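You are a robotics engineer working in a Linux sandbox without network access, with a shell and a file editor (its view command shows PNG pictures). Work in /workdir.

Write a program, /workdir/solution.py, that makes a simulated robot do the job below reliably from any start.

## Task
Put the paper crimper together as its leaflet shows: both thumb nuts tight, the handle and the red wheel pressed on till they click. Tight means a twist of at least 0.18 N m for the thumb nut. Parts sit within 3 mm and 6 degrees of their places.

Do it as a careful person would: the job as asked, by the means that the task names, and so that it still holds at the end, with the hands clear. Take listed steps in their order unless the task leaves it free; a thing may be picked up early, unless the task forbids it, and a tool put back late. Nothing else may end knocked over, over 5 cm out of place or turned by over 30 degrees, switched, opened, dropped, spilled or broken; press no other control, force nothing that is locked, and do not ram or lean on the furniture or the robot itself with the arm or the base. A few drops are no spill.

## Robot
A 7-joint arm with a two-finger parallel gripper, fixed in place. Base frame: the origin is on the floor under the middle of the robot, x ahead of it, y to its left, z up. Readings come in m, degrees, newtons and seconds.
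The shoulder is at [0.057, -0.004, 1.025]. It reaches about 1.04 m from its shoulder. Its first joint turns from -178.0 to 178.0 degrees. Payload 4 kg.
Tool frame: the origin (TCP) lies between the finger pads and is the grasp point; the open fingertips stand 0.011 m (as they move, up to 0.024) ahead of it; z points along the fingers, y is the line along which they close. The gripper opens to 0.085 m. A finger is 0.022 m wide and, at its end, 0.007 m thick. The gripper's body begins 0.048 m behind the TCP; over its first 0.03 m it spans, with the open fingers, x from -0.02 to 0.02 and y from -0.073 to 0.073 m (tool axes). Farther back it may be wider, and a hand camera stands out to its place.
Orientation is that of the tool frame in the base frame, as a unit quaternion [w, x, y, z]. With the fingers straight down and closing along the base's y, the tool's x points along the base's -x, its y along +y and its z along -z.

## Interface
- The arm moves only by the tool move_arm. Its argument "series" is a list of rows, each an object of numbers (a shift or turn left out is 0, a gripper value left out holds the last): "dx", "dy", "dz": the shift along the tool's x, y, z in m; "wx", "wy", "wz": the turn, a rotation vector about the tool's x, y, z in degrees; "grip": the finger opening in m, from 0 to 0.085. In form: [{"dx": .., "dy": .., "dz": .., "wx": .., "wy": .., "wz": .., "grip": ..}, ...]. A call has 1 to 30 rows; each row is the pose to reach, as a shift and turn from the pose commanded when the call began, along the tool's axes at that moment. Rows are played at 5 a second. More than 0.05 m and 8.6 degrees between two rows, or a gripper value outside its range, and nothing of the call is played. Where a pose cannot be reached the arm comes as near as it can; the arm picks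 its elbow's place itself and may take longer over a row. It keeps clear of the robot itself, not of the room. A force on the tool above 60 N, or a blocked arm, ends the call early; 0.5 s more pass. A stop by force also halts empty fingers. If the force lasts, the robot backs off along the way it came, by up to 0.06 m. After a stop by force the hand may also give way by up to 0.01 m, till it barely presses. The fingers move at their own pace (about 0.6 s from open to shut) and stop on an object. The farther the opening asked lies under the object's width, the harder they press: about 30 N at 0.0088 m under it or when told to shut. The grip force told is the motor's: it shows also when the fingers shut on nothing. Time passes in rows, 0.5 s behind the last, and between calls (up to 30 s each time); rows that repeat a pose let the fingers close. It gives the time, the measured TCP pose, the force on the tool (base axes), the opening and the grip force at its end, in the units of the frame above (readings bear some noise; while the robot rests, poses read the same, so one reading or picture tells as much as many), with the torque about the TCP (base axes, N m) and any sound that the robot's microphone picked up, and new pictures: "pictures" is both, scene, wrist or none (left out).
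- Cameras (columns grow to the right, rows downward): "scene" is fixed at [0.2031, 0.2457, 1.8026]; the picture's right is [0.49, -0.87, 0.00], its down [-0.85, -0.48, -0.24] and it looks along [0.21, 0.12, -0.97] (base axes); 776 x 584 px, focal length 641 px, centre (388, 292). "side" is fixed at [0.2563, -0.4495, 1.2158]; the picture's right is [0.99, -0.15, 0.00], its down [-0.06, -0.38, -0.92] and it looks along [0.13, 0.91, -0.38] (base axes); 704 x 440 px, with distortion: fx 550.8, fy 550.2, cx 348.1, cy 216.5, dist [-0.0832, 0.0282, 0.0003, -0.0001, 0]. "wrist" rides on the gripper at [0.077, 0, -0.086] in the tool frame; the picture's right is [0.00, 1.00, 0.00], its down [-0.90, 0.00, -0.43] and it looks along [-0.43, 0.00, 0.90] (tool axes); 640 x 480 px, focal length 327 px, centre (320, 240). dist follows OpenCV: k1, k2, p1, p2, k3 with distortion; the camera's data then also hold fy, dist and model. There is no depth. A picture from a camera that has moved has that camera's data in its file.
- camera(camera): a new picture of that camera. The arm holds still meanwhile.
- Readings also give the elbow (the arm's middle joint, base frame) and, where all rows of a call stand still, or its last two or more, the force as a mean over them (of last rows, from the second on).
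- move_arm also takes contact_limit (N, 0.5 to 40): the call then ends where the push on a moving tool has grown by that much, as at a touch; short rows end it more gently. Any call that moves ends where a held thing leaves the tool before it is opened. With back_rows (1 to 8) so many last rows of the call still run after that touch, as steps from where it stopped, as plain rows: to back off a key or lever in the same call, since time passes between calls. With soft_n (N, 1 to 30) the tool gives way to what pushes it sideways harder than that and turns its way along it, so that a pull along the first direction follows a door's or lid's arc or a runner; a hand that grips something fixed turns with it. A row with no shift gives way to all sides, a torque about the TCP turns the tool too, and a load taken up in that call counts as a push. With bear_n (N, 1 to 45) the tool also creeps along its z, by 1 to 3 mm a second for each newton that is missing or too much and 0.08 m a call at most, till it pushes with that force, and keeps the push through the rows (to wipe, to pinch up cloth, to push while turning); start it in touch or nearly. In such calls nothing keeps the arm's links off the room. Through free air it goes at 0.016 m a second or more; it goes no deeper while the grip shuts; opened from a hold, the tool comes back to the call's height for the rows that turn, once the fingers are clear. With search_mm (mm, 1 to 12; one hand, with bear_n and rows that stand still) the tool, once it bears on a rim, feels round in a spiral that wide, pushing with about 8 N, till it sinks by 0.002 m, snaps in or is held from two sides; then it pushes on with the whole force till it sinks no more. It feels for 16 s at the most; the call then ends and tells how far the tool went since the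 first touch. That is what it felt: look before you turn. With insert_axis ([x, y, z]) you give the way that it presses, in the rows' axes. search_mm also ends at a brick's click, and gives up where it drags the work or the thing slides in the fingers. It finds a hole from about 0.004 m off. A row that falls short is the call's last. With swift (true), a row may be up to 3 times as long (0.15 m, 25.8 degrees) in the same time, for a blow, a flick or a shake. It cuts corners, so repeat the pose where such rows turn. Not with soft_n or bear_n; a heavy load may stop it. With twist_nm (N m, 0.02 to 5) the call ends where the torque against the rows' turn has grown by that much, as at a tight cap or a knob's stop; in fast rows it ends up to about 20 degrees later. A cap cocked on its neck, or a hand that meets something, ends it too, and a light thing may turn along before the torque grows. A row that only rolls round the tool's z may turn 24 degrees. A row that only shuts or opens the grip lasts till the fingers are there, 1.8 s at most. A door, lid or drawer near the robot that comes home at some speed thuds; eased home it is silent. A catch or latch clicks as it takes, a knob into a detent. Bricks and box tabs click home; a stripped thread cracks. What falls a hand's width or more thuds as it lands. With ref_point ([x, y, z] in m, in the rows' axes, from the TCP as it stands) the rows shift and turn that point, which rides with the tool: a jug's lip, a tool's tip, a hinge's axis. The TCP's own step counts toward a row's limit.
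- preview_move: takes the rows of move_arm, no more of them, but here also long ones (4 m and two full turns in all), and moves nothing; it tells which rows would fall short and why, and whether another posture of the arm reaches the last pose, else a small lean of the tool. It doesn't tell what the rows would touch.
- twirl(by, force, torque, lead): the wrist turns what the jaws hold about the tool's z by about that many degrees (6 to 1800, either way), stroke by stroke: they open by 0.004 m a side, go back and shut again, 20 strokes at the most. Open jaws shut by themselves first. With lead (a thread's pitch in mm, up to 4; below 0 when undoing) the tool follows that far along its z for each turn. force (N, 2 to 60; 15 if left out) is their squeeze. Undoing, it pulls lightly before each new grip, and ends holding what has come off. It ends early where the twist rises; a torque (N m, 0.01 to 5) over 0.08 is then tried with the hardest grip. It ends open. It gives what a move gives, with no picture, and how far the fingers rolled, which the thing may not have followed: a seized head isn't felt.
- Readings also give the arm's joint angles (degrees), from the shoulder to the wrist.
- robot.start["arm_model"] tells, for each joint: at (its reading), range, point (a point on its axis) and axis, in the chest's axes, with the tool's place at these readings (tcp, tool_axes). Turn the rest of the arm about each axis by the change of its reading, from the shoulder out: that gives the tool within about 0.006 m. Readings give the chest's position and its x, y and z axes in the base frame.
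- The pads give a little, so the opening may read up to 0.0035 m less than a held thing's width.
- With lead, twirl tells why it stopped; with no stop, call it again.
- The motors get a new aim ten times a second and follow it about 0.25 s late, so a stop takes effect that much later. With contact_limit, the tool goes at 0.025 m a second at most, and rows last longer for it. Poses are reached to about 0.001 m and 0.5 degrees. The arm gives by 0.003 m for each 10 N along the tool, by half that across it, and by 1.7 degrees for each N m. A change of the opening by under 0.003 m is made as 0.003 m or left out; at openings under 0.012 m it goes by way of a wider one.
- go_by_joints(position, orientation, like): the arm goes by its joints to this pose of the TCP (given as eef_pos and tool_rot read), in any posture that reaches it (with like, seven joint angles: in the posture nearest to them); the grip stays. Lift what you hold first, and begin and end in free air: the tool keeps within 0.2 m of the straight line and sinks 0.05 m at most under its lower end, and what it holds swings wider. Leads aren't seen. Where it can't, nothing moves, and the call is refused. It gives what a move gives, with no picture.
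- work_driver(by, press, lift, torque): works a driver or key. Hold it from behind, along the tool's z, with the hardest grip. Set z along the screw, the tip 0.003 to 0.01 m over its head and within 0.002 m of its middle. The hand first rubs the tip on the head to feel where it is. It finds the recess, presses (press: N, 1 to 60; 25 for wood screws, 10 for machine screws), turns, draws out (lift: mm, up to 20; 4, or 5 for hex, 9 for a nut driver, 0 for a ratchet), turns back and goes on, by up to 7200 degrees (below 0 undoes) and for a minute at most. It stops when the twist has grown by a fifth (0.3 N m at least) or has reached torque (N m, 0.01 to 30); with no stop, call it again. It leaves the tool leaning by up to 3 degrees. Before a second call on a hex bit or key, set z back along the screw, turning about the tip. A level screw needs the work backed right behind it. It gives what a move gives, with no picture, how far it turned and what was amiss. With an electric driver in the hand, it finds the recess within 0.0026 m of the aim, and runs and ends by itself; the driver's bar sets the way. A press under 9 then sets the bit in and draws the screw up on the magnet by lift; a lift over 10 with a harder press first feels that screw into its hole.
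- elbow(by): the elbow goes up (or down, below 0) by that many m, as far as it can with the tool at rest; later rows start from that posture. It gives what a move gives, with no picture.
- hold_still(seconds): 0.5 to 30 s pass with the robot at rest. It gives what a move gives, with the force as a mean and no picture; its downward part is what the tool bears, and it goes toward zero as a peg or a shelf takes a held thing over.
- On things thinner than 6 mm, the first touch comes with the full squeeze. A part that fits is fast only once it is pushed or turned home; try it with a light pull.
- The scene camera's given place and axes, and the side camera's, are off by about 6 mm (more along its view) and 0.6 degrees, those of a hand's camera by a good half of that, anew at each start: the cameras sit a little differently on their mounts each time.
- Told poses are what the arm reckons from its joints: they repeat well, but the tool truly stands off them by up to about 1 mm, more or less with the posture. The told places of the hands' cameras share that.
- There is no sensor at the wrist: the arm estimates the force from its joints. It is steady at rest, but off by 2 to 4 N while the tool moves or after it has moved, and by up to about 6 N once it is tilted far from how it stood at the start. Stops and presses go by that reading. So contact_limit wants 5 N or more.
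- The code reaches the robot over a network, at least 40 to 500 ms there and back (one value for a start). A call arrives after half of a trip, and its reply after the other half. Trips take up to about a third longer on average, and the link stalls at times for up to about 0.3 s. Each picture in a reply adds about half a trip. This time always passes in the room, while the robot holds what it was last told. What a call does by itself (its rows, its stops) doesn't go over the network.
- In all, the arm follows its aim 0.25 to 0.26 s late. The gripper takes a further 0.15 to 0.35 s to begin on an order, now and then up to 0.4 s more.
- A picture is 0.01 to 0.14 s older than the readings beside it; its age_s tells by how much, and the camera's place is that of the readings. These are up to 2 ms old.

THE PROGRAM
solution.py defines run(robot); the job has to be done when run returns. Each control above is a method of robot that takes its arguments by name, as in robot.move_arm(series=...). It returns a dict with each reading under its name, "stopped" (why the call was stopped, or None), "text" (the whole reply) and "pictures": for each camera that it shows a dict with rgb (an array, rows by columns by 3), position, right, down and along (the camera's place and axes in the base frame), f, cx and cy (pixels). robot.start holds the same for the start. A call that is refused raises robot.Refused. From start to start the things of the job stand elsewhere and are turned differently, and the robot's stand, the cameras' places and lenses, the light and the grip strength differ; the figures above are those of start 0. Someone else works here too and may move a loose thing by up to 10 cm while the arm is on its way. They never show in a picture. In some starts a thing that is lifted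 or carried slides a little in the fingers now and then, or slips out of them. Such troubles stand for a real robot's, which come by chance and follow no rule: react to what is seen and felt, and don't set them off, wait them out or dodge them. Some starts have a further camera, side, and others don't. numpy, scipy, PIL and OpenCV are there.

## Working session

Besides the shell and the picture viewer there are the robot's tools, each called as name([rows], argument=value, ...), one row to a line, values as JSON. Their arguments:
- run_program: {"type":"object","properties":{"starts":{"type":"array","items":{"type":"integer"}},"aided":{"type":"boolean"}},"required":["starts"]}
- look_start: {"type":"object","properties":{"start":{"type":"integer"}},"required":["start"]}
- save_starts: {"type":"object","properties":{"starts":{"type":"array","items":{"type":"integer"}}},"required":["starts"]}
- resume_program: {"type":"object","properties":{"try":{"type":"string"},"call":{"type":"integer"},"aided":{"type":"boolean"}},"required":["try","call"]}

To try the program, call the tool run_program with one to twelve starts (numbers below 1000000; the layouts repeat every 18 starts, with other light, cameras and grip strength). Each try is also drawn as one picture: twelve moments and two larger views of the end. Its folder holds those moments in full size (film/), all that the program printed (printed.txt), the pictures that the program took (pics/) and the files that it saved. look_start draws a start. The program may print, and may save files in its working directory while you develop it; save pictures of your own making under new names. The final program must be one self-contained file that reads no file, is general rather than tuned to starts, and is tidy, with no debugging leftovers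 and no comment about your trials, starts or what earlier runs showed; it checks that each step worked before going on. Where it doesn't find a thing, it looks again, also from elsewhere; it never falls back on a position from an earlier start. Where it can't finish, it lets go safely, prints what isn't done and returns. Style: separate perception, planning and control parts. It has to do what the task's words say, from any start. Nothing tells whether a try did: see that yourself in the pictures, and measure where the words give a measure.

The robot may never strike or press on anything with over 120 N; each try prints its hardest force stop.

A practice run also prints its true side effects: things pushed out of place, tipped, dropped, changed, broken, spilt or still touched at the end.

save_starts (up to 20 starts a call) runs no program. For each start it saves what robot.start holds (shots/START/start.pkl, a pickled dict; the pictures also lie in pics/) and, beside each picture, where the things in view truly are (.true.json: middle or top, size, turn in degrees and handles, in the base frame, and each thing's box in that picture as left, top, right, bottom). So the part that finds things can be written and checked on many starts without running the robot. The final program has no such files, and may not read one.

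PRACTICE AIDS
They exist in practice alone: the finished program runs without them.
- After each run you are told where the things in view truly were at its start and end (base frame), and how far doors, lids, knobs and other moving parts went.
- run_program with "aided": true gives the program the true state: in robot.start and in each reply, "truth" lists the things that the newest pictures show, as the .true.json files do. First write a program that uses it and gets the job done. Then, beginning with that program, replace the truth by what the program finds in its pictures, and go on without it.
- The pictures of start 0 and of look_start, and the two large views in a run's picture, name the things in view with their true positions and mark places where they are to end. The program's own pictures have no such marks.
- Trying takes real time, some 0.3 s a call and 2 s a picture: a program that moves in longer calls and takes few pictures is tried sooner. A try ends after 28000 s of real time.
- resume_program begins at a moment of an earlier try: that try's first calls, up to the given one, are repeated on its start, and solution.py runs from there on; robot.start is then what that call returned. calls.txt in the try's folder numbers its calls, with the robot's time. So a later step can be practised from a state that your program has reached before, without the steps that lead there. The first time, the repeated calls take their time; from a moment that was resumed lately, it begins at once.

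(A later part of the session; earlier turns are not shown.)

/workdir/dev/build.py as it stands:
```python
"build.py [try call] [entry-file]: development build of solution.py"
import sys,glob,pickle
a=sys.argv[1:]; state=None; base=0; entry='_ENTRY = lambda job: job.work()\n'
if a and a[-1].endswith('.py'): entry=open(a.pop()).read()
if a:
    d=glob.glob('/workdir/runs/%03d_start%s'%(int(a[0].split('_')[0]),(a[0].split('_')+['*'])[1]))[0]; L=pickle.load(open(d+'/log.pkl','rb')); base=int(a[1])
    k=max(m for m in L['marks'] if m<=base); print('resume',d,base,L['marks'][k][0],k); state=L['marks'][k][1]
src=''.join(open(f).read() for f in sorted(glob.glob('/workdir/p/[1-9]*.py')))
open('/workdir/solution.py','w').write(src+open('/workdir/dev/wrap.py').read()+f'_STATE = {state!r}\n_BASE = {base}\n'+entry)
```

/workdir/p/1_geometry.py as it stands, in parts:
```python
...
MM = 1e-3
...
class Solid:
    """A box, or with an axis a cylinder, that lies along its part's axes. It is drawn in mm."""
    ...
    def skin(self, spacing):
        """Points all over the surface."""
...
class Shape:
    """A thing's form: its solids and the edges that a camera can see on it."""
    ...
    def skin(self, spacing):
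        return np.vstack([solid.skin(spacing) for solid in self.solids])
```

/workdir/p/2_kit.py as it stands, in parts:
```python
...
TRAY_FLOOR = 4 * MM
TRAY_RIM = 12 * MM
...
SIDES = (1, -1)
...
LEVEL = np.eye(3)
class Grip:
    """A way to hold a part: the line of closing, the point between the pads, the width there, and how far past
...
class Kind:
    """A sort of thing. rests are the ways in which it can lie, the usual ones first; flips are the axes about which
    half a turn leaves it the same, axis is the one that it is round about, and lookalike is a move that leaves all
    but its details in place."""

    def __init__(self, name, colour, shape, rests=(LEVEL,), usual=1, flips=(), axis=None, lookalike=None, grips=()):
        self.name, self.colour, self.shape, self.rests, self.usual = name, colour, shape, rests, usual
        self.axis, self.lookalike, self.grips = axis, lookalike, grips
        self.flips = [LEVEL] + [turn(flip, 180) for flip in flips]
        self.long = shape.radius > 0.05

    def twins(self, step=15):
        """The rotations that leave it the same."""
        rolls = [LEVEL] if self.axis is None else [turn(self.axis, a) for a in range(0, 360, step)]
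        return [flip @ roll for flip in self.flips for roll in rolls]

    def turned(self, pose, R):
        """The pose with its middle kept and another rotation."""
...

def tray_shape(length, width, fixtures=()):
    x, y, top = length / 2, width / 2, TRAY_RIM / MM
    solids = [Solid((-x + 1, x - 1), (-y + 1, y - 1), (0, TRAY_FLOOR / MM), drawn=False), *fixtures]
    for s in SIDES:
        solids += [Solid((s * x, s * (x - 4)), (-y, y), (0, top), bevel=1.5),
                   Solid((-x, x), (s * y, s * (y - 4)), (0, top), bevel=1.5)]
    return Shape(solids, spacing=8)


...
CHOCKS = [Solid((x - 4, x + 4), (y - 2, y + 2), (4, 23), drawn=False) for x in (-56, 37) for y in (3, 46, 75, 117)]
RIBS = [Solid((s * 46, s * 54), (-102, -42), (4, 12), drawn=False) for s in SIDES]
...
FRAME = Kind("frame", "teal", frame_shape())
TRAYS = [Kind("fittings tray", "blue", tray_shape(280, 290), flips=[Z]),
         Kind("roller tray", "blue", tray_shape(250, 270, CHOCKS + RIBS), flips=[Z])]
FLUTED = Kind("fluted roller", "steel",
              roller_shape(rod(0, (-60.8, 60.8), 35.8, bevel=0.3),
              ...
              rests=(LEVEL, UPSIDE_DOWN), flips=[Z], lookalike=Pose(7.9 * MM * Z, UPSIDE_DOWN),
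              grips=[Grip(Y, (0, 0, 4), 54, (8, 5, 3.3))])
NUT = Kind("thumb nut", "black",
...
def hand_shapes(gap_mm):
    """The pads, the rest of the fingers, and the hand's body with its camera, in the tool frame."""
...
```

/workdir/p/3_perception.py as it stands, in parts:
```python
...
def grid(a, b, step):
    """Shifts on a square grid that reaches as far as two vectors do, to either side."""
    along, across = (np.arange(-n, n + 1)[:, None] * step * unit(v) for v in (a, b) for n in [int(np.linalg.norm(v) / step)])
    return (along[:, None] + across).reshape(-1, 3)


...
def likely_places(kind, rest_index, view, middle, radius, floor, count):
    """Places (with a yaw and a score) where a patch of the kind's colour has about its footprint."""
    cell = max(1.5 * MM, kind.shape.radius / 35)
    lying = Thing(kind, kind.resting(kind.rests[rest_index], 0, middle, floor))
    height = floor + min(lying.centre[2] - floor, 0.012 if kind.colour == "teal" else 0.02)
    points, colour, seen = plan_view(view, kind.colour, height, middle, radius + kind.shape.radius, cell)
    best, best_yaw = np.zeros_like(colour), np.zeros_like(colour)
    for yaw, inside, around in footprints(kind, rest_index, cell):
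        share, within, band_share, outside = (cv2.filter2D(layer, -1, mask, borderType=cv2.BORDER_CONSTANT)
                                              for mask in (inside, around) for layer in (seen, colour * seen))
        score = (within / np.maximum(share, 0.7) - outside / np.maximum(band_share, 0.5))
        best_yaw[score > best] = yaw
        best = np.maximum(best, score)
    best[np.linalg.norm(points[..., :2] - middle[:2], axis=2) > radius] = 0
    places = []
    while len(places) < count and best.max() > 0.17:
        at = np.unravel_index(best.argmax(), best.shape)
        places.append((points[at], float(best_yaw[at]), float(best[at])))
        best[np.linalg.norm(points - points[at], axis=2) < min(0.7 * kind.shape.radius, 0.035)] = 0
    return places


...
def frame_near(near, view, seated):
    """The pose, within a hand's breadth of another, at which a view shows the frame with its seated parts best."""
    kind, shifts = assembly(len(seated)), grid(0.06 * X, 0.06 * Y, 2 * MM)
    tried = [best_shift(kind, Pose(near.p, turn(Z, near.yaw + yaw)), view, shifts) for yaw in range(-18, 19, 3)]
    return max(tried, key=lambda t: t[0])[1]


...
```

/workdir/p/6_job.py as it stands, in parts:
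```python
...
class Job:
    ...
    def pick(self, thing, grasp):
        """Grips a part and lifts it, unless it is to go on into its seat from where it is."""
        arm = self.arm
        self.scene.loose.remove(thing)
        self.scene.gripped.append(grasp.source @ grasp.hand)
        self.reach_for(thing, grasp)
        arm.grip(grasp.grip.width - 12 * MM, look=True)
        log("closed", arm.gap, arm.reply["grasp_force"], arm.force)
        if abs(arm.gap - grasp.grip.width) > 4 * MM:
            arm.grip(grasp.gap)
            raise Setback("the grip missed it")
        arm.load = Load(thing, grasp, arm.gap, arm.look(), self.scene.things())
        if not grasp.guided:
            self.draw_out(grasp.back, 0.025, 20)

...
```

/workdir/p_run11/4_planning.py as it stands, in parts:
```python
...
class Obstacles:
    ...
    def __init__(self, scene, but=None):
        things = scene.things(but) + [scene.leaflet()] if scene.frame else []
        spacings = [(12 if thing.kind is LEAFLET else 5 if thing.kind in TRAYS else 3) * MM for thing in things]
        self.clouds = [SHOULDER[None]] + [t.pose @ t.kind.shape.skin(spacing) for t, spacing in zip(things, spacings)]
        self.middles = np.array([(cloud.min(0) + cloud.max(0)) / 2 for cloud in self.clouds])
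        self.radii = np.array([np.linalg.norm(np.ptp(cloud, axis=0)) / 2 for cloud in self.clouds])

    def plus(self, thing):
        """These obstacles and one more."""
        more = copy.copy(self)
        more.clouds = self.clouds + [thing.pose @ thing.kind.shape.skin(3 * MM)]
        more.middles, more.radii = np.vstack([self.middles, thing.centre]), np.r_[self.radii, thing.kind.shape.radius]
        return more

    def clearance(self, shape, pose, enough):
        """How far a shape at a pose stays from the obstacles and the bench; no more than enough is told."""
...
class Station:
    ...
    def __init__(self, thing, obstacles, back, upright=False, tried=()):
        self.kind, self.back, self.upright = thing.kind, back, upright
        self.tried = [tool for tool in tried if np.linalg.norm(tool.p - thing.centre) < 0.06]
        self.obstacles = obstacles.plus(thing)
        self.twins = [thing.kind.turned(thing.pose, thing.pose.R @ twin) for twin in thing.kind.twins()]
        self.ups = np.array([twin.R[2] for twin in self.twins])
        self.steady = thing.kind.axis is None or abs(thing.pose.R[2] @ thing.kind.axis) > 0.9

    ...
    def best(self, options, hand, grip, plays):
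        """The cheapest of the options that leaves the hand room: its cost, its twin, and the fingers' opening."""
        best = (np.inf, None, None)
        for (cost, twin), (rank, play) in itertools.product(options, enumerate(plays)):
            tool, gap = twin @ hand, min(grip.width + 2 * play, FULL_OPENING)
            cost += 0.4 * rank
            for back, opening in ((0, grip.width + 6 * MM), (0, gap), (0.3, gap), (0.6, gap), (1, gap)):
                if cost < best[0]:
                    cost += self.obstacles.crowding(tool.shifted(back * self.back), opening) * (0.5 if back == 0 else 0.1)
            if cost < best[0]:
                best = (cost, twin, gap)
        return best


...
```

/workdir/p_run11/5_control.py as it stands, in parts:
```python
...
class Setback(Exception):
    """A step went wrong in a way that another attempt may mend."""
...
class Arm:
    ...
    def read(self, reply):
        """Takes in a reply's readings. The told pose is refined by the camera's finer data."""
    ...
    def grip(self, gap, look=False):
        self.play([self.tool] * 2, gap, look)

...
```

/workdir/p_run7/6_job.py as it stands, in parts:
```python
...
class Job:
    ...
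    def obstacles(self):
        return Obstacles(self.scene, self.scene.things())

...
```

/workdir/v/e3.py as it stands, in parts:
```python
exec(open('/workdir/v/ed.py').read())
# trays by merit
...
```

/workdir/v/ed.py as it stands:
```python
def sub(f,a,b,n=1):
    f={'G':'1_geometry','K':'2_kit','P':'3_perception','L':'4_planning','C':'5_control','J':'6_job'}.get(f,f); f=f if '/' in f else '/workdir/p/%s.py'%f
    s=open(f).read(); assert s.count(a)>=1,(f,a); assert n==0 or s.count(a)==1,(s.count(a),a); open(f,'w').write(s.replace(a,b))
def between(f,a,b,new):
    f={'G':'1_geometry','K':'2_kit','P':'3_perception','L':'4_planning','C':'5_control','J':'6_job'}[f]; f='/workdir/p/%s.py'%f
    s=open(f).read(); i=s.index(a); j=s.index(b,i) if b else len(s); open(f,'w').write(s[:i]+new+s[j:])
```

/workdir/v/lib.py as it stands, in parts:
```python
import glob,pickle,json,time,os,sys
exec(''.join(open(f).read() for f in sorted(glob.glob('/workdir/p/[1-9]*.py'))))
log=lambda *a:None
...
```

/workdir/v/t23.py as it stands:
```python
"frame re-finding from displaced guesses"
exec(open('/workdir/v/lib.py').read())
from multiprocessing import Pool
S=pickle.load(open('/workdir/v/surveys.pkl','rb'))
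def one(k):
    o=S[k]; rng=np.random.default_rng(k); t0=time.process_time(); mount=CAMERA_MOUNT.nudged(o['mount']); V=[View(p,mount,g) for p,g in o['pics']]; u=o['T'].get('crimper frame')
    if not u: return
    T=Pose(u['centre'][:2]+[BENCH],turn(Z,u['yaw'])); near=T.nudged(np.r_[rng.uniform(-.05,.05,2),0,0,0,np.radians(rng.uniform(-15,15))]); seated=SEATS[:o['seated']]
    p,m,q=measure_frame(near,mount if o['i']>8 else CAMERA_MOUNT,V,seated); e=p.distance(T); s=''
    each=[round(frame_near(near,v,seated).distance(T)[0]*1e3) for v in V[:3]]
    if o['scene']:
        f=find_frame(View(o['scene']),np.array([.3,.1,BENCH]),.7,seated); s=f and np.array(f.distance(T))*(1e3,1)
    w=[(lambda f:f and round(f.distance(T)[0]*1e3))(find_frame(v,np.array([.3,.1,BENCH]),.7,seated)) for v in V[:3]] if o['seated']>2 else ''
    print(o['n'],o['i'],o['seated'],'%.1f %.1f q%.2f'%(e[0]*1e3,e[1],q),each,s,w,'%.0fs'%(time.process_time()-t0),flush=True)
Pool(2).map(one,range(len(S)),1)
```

```bash
cd /workdir && cat > v/e4.py <<'E'
exec(open('/workdir/v/ed.py').read())
sub('P','grid(0.06 * X, 0.06 * Y, 2 * MM)','grid(0.105 * X, 0.105 * Y, 2.5 * MM)')
sub('P','range(-18, 19, 3)','range(-30, 31, 3)')
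sub('P','0.012 if kind.colour == "teal" else 0.02','0.012 if kind.name == FRAME.name else 0.02')
# room for the trays' rims, and nothing else between the pads
sub('K','''def tray_shape(length, width, fixtures=()):
    x, y, top = length / 2, width / 2, TRAY_RIM / MM
    solids = [Solid((-x + 1, x - 1), (-y + 1, y - 1), (0, TRAY_FLOOR / MM), drawn=False), *fixtures]
    for s in SIDES:
        solids += [Solid((s * x, s * (x - 4)), (-y, y), (0, top), bevel=1.5),
                   Solid((-x, x), (s * y, s * (y - 4)), (0, top), bevel=1.5)]
    return Shape(solids, spacing=8)
''','''def tray_kind(name, length, width, fixtures=()):
    """A tray; the hand gives its rim 2 mm more room, since its pose is less sure than a part's."""
    def shape(margin):
        x, y, top, wall = length / 2 + margin, width / 2 + margin, TRAY_RIM / MM, 4 + 2 * margin
        solids = [Solid((-x + 1, x - 1), (-y + 1, y - 1), (0, TRAY_FLOOR / MM), drawn=False), *fixtures]
        for s in SIDES:
            solids += [Solid((s * x, s * (x - wall)), (-y, y), (0, top), bevel=1.5),
                       Solid((-x, x), (s * y, s * (y - wall)), (0, top), bevel=1.5)]
        return Shape(solids, spacing=8)

    return Kind(name, "blue", shape(0), flips=[Z], bulk=shape(2))
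''')
between('K','TRAYS = [','FLUTED =','TRAYS = [tray_kind("fittings tray", 280, 290), tray_kind("roller tray", 250, 270, CHOCKS + RIBS)]\n')
between('K','    """A sort of thing.','        self.flips = [LEVEL]','''    """A sort of thing. rests are the ways in which it can lie, the usual ones first; flips are the axes about which
    half a turn leaves it the same, axis is the one that it is round about, lookalike is a move that leaves all but
    its details in place, and bulk is the shape that the hand keeps clear of."""

    def __init__(self, name, colour, shape, rests=(LEVEL,), usual=1, flips=(), axis=None, lookalike=None, grips=(),
                 bulk=None):
        self.name, self.colour, self.shape, self.rests, self.usual = name, colour, shape, rests, usual
        self.axis, self.lookalike, self.grips, self.bulk = axis, lookalike, grips, bulk or shape
''')
sub('L','t.kind.shape.skin(spacing) for t, spacing','t.kind.bulk.skin(spacing) for t, spacing')
sub('K','grips=[Grip(Y, (0, 0, 4), 54, (8, 5, 3.3))])','grips=[Grip(Y, (x, 0, 4), 54, (8, 5, 3.3, 1.8), cost=abs(x) / 10) for x in (0, -18, 18, -36, 36)])')
sub('L','''        self.obstacles = obstacles.plus(thing)
''','''        self.others, self.obstacles = obstacles, obstacles.plus(thing)
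''')
sub('L','''            if cost < best[0]:
                best = (cost, twin, gap)''','''            if cost < best[0] and self.others.clearance(pads, tool, MM) >= MM:
                best = (cost, twin, gap)''')
sub('L','''        """The cheapest of the options that leaves the hand room: its cost, its twin, and the fingers' opening."""
        best = (np.inf, None, None)
''','''        """The cheapest of the options that leaves the hand room and has nothing else between the fingers: its cost,
        its twin, and the fingers' opening."""
        best, pads = (np.inf, None, None), hand_shapes(round(grip.width / MM))[0]
''')
sub('J','if abs(arm.gap - grasp.grip.width) > 4 * MM:','if not -3.5 * MM < arm.gap - grasp.grip.width < 1.8 * MM:')
sub('J','raise Setback("the grip missed it")','raise Setback("the grip missed it or caught something else too")')
E
python3 v/e4.py; sed -i 's/rng.uniform(-.05,.05,2)/rng.uniform(-.09,.09,2)/; s/rng.uniform(-15,15)/rng.uniform(-28,28)/; s/^    w=\[.*/    w=""/; s/^    each=.*/    each=""/' v/t23.py; export OMP_NUM_THREADS=1; python3 v/t23.py | awk '$4>2.2 || $5>0.4 || NR%10==0'; cat v/t4.py
```

```text
10_11 70 5 0.5 0.2 q0.81    8s
10_13 6 0 0.8 0.1 q0.84  [6.36 0.07]  12s
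10_17 7 0 1.0 0.1 q0.89  [3.99 0.16]  12s
11_200 7 0 0.6 0.0 q0.86  [10.76  0.69]  12s
11_201 53 4 2.3 0.2 q0.81    8s
11_201 192 12 2.3 0.1 q0.74    9s
11_209 7 0 2.0 0.2 q0.85  [8.48 0.09]  11s
11_216 7 0 0.7 0.1 q0.86  [7.99 0.26]  12s
exec(open('/workdir/v/lib.py').read())
NAMES={k.name:k for k in PARTS+TRAYS}
def scene_of(d):
    sc=Scene(); T=truth(d)
    FR={0:[.41,.495,0],1:[.375,.46,0],2:[.445,.46,0],4:[.41,.495,0],5:[.49,.11,0],6:[.269,.495,0],7:[.375,.53,0],8:[.304,.53,0],9:[.481,.495,0],10:[.375,.46,0],11:[.481,.495,0],12:[.516,.46,0],13:[.375,.46,0],14:[.375,.53,0],16:[.304,.46,0],17:[.41,.354,0],3:[.49,0,0],15:[.41,.46,0]}
    f=[t['centre'] for t in T if t['name']=='crimper frame']
    f=f[0] if f else FR[d%18]
    sc.place_frame(Pose(f[:2]+[BENCH],turn(Z,-90 if d%18 in(3,5) else -45)))
    for t in T:
        k=NAMES.get(t['name'])
        if k is None: continue
        rest=LEVEL
        if k is HANDLE and t['foot_top_z'][1]-t['foot_top_z'][0]<.02: rest=ON_SIDE
        if k is BLOCK and t['foot_top_z'][1]-t['foot_top_z'][0]>.023: rest=ON_SIDE
        yaw=t['yaw']+(90 if k in(FLUTED,RUBBER) else 0)
        th=Thing(k,k.resting(rest,yaw,np.array(t['centre']),t['foot_top_z'][0]))
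        if k in TRAYS: th.pose=k.nearest_twin(th.pose,sc.frame.pose)
        (sc.trays if k in TRAYS else sc.loose).append(th)
    return sc
def desc(tool): return 'lean%2.0f q%s'%(lean(tool),joint_angles(tool)[3:].round().astype(int))
def show(name,g,t0):
    bite=(g.hand.p-g.grip.centre)@g.hand.R[:,2]+fingertip(g.grip.width)
    print('%-26s %s cost %.1f w%2.0f bite %.0f gap %.0f pick %s place %s %.1fs'%(name,'  ' if g.direct else '>>',g.cost,g.grip.width*1e3,bite*1e3,g.gap*1e3,desc(g.source@g.hand),desc(g.target@g.hand),time.time()-t0))
if __name__=='__main__':
  only=os.environ.get('ONLY','').split(',')
  for d in map(int,sys.argv[1:]):
    sc=scene_of(d); print('--',d)
    for seat in SEATS:
        c=[t for t in sc.loose if t.kind is seat.kind]
        if c:
            th=c[0]
            for n in range(4):
                if not any(o in seat.name for o in only): break
                t0=time.time(); g=plan_move(sc,th,seat,True)
                if g is None: print('%-26s NONE'%seat.name, th.centre, '%.1fs'%(time.time()-t0)); break
                if n or not g.direct or g.cost>float(os.environ.get('MIN',0)): show(seat.name,g,t0)
                if g.direct: break
                th.pose=g.target
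            sc.loose.remove(th)
        sc.seated.append(seat)
```

```bash
cd /workdir && export OMP_NUM_THREADS=1; (MIN=3.5 python3 v/t4.py 0 1 2 3 4 5 6 7 8 > v/o1.txt & MIN=3.5 python3 v/t4.py 9 10 11 12 13 14 15 16 17 > v/o2.txt; wait); cat v/o1.txt v/o2.txt | sed 's/q\[[^]]*\]//g; s/  */ /g' | grep -v "wheel cost [45]" | cut -c1-120
```

```text
-- 0
back feed table cost 3.7 w46 bite 0 gap 64 pick lean 0 place lean 0 0.5s
-- 1
lower left bearing block >> cost 7.6 w26 bite 4 gap 44 pick lean 0 place lean 0 12.6s
lower left bearing block cost 1.4 w20 bite 2 gap 38 pick lean 0 place lean 0 0.6s
carrying handle cost 8.6 w70 bite 0 gap 85 pick lean60 place lean30 1.8s
-- 2
upper left bearing block >> cost 4.2 w26 bite 6 gap 44 pick lean 0 place lean 0 5.5s
upper left bearing block cost 0.5 w20 bite 2 gap 38 pick lean 0 place lean 0 0.2s
-- 3
right thumb nut cost 4.1 w26 bite 1 gap 44 pick lean 0 place lean 0 0.2s
carrying handle >> cost 9.8 w70 bite 0 gap 85 pick lean30 place lean60 0.9s
carrying handle cost 0.1 w70 bite 8 gap 85 pick lean 0 place lean 0 0.1s
-- 4
carrying handle >> cost 9.8 w70 bite 0 gap 85 pick lean30 place lean60 1.1s
carrying handle cost 0.1 w70 bite 8 gap 85 pick lean 0 place lean 0 0.1s
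-- 5
lower left bearing block cost 5.2 w20 bite 2 gap 38 pick lean 0 place lean 0 6.3s
-- 6
carrying handle cost 7.9 w70 bite 0 gap 85 pick lean60 place lean30 2.1s
-- 7
carrying handle >> cost 14.8 w70 bite 0 gap 85 pick lean15 place lean15 11.5s
carrying handle >> cost 9.7 w70 bite -0 gap 85 pick lean30 place lean60 1.9s
carrying handle cost 0.1 w70 bite 8 gap 85 pick lean 0 place lean 0 0.1s
-- 8
lower right bearing block >> cost 5.6 w26 bite 6 gap 44 pick lean 0 place lean 0 6.8s
lower right bearing block cost 1.4 w20 bite 2 gap 38 pick lean 0 place lean 0 0.5s
carrying handle >> cost 12.9 w70 bite 4 gap 85 pick lean 0 place lean 0 12.3s
carrying handle cost 9.8 w70 bite -3 gap 85 pick lean45 place lean45 1.9s
-- 9
back feed table >> cost 5.7 w14 bite 1 gap 32 pick lean15 place lean15 5.4s
back feed table cost 1.7 w14 bite 1 gap 32 pick lean 0 place lean 0 0.5s
carrying handle >> cost 10.8 w70 bite 0 gap 85 pick lean60 place lean30 1.6s
carrying handle cost 1.1 w14 bite 9 gap 32 pick lean 0 place lean 0 0.2s
-- 10
carrying handle >> cost 9.1 w70 bite -0 gap 85 pick lean30 place lean60 1.1s
carrying handle cost 0.1 w70 bite 8 gap 85 pick lean 0 place lean 0 0.1s
-- 11
back feed table cost 5.0 w46 bite 0 gap 64 pick lean15 place lean15 4.3s
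carrying handle >> cost 12.4 w70 bite 4 gap 85 pick lean 0 place lean 0 5.5s
carrying handle >> cost 9.2 w70 bite 0 gap 85 pick lean30 place lean60 1.2s
carrying handle cost 0.1 w70 bite 8 gap 85 pick lean 0 place lean 0 0.1s
-- 12
back feed table >> cost 5.9 w14 bite 1 gap 32 pick lean15 place lean15 4.4s
back feed table cost 1.8 w14 bite 1 gap 32 pick lean 0 place lean 0 0.6s
carrying handle >> cost 9.3 w70 bite -0 gap 85 pick lean30 place lean60 1.0s
carrying handle cost 0.1 w70 bite 8 gap 85 pick lean 0 place lean 0 0.1s
-- 13
-- 14
carrying handle >> cost 12.6 w70 bite 0 gap 85 pick lean 0 place lean 0 6.4s
carrying handle >> cost 9.0 w70 bite -0 gap 85 pick lean30 place lean60 1.2s
carrying handle cost 0.1 w70 bite 8 gap 85 pick lean 0 place lean 0 0.1s
-- 15
-- 16
lower left bearing block cost 6.4 w20 bite -2 gap 38 pick lean30 place lean30 12.5s
upper left bearing block >> cost 4.2 w26 bite 6 gap 44 pick lean 0 place lean 0 5.9s
upper left bearing block cost 0.5 w20 bite 2 gap 38 pick lean 0 place lean 0 0.2s
-- 17
upper left bearing block >> cost 4.2 w26 bite 6 gap 44 pick lean 0 place lean 0 5.1s
upper left bearing block cost 0.6 w20 bite 2 gap 38 pick lean 0 place lean 0 0.2s
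carrying handle >> cost 11.1 w70 bite -0 gap 80 pick lean30 place lean60 0.9s
carrying handle cost 0.1 w70 bite 8 gap 85 pick lean 0 place lean 0 0.1s
```

```bash
cd /workdir && export OMP_NUM_THREADS=1; sed "s#/workdir/p/#/workdir/p_run11/#" v/lib.py > v/lib_old.py; sed "s#v/lib.py#v/lib_old.py#" v/t4.py > v/t4_old.py; (ONLY=table python3 v/t4_old.py 0 9 11 12 > v/o1.txt & ONLY=table python3 v/t4.py 0 9 11 12 > v/o2.txt; wait); cat v/o1.txt v/o2.txt | sed 's/  */ /g' | cut -c1-130; grep -h -A1 "===== back feed table [0-9]" runs/011_start{216,207,209,210}/log.txt | grep grasp
```

```text
-- 0
back feed table cost 3.5 w46 bite 0 gap 64 pick lean15 q[ 48 16 66 -92] place lean15 q[ 55 -16 66 91] 0.8s
front feed table cost 0.4 w14 bite 4 gap 32 pick lean 0 q[69 0 55 18] place lean 0 q[82 0 53 -6] 0.3s
-- 9
back feed table >> cost 5.7 w14 bite 1 gap 32 pick lean15 q[58 -4 46 15] place lean15 q[101 -24 39 113] 5.7s
back feed table cost 1.7 w14 bite 1 gap 32 pick lean 0 q[100 0 37 -96] place lean 0 q[30 0 82 0] 0.5s
front feed table cost 0.4 w14 bite 4 gap 32 pick lean 0 q[49 0 67 21] place lean 0 q[70 0 60 0] 0.2s
-- 11
back feed table cost 4.8 w46 bite 3 gap 64 pick lean15 q[ 22 15 79 -84] place lean15 q[ 35 -15 78 92] 0.9s
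front feed table cost 0.5 w14 bite 1 gap 32 pick lean 0 q[60 0 61 9] place lean 0 q[ 68 0 61 -10] 0.3s
-- 12
back feed table >> cost 5.8 w14 bite 1 gap 32 pick lean15 q[53 -6 50 21] place lean15 q[ 78 20 48 -91] 4.8s
back feed table cost 1.8 w14 bite 1 gap 32 pick lean 0 q[ 72 0 54 -70] place lean 0 q[29 0 82 -4] 0.7s
front feed table cost 0.5 w14 bite 1 gap 32 pick lean 0 q[54 0 64 18] place lean 0 q[69 0 60 -5] 0.3s
-- 0
back feed table cost 3.7 w46 bite 0 gap 64 pick lean 0 q[ 42 0 71 -78] place lean 0 q[49 0 71 77] 0.6s
front feed table cost 0.4 w14 bite 4 gap 32 pick lean 0 q[69 0 55 18] place lean 0 q[82 0 53 -6] 0.3s
-- 9
back feed table >> cost 5.7 w14 bite 1 gap 32 pick lean15 q[58 -4 46 15] place lean15 q[101 -24 39 113] 5.9s
back feed table cost 1.7 w14 bite 1 gap 32 pick lean 0 q[100 0 37 -96] place lean 0 q[30 0 82 0] 0.5s
front feed table cost 0.4 w14 bite 4 gap 32 pick lean 0 q[49 0 67 21] place lean 0 q[70 0 60 0] 0.2s
-- 11
back feed table cost 5.0 w46 bite 0 gap 64 pick lean15 q[ 22 15 79 -84] place lean15 q[ 35 -15 78 92] 4.7s
front feed table cost 0.5 w14 bite 1 gap 32 pick lean 0 q[60 0 61 9] place lean 0 q[ 68 0 61 -10] 0.4s
-- 12
back feed table >> cost 5.9 w14 bite 1 gap 32 pick lean15 q[43 -8 56 30] place lean15 q[ 62 -14 67 124] 4.7s
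back feed table cost 1.8 w14 bite 1 gap 32 pick lean 0 q[ 72 0 54 -70] place lean 0 q[29 0 82 -4] 0.6s
front feed table cost 0.5 w14 bite 1 gap 32 pick lean 0 q[54 0 64 18] place lean 0 q[69 0 60 -5] 0.3s
[16] grasp 0.5249 True False lean 0.07 0.1188 0.014
[16] grasp 1.677 True False lean 0.002 0.1837 0.014
[16] grasp 1.5561 True False lean 0.0149 0.1767 0.014
[17] grasp 1.9762 True False lean 0.0164 0.1116 0.014
```

```bash
cd /workdir && python3 dev/build.py && python3 -c "import ast;ast.parse(open('solution.py').read())" && cp -r p p_run12
ls runs/011_start210
```

```text
calls.txt
film
film.png
log.pkl
log.txt
pics
printed.txt
solution.py
```

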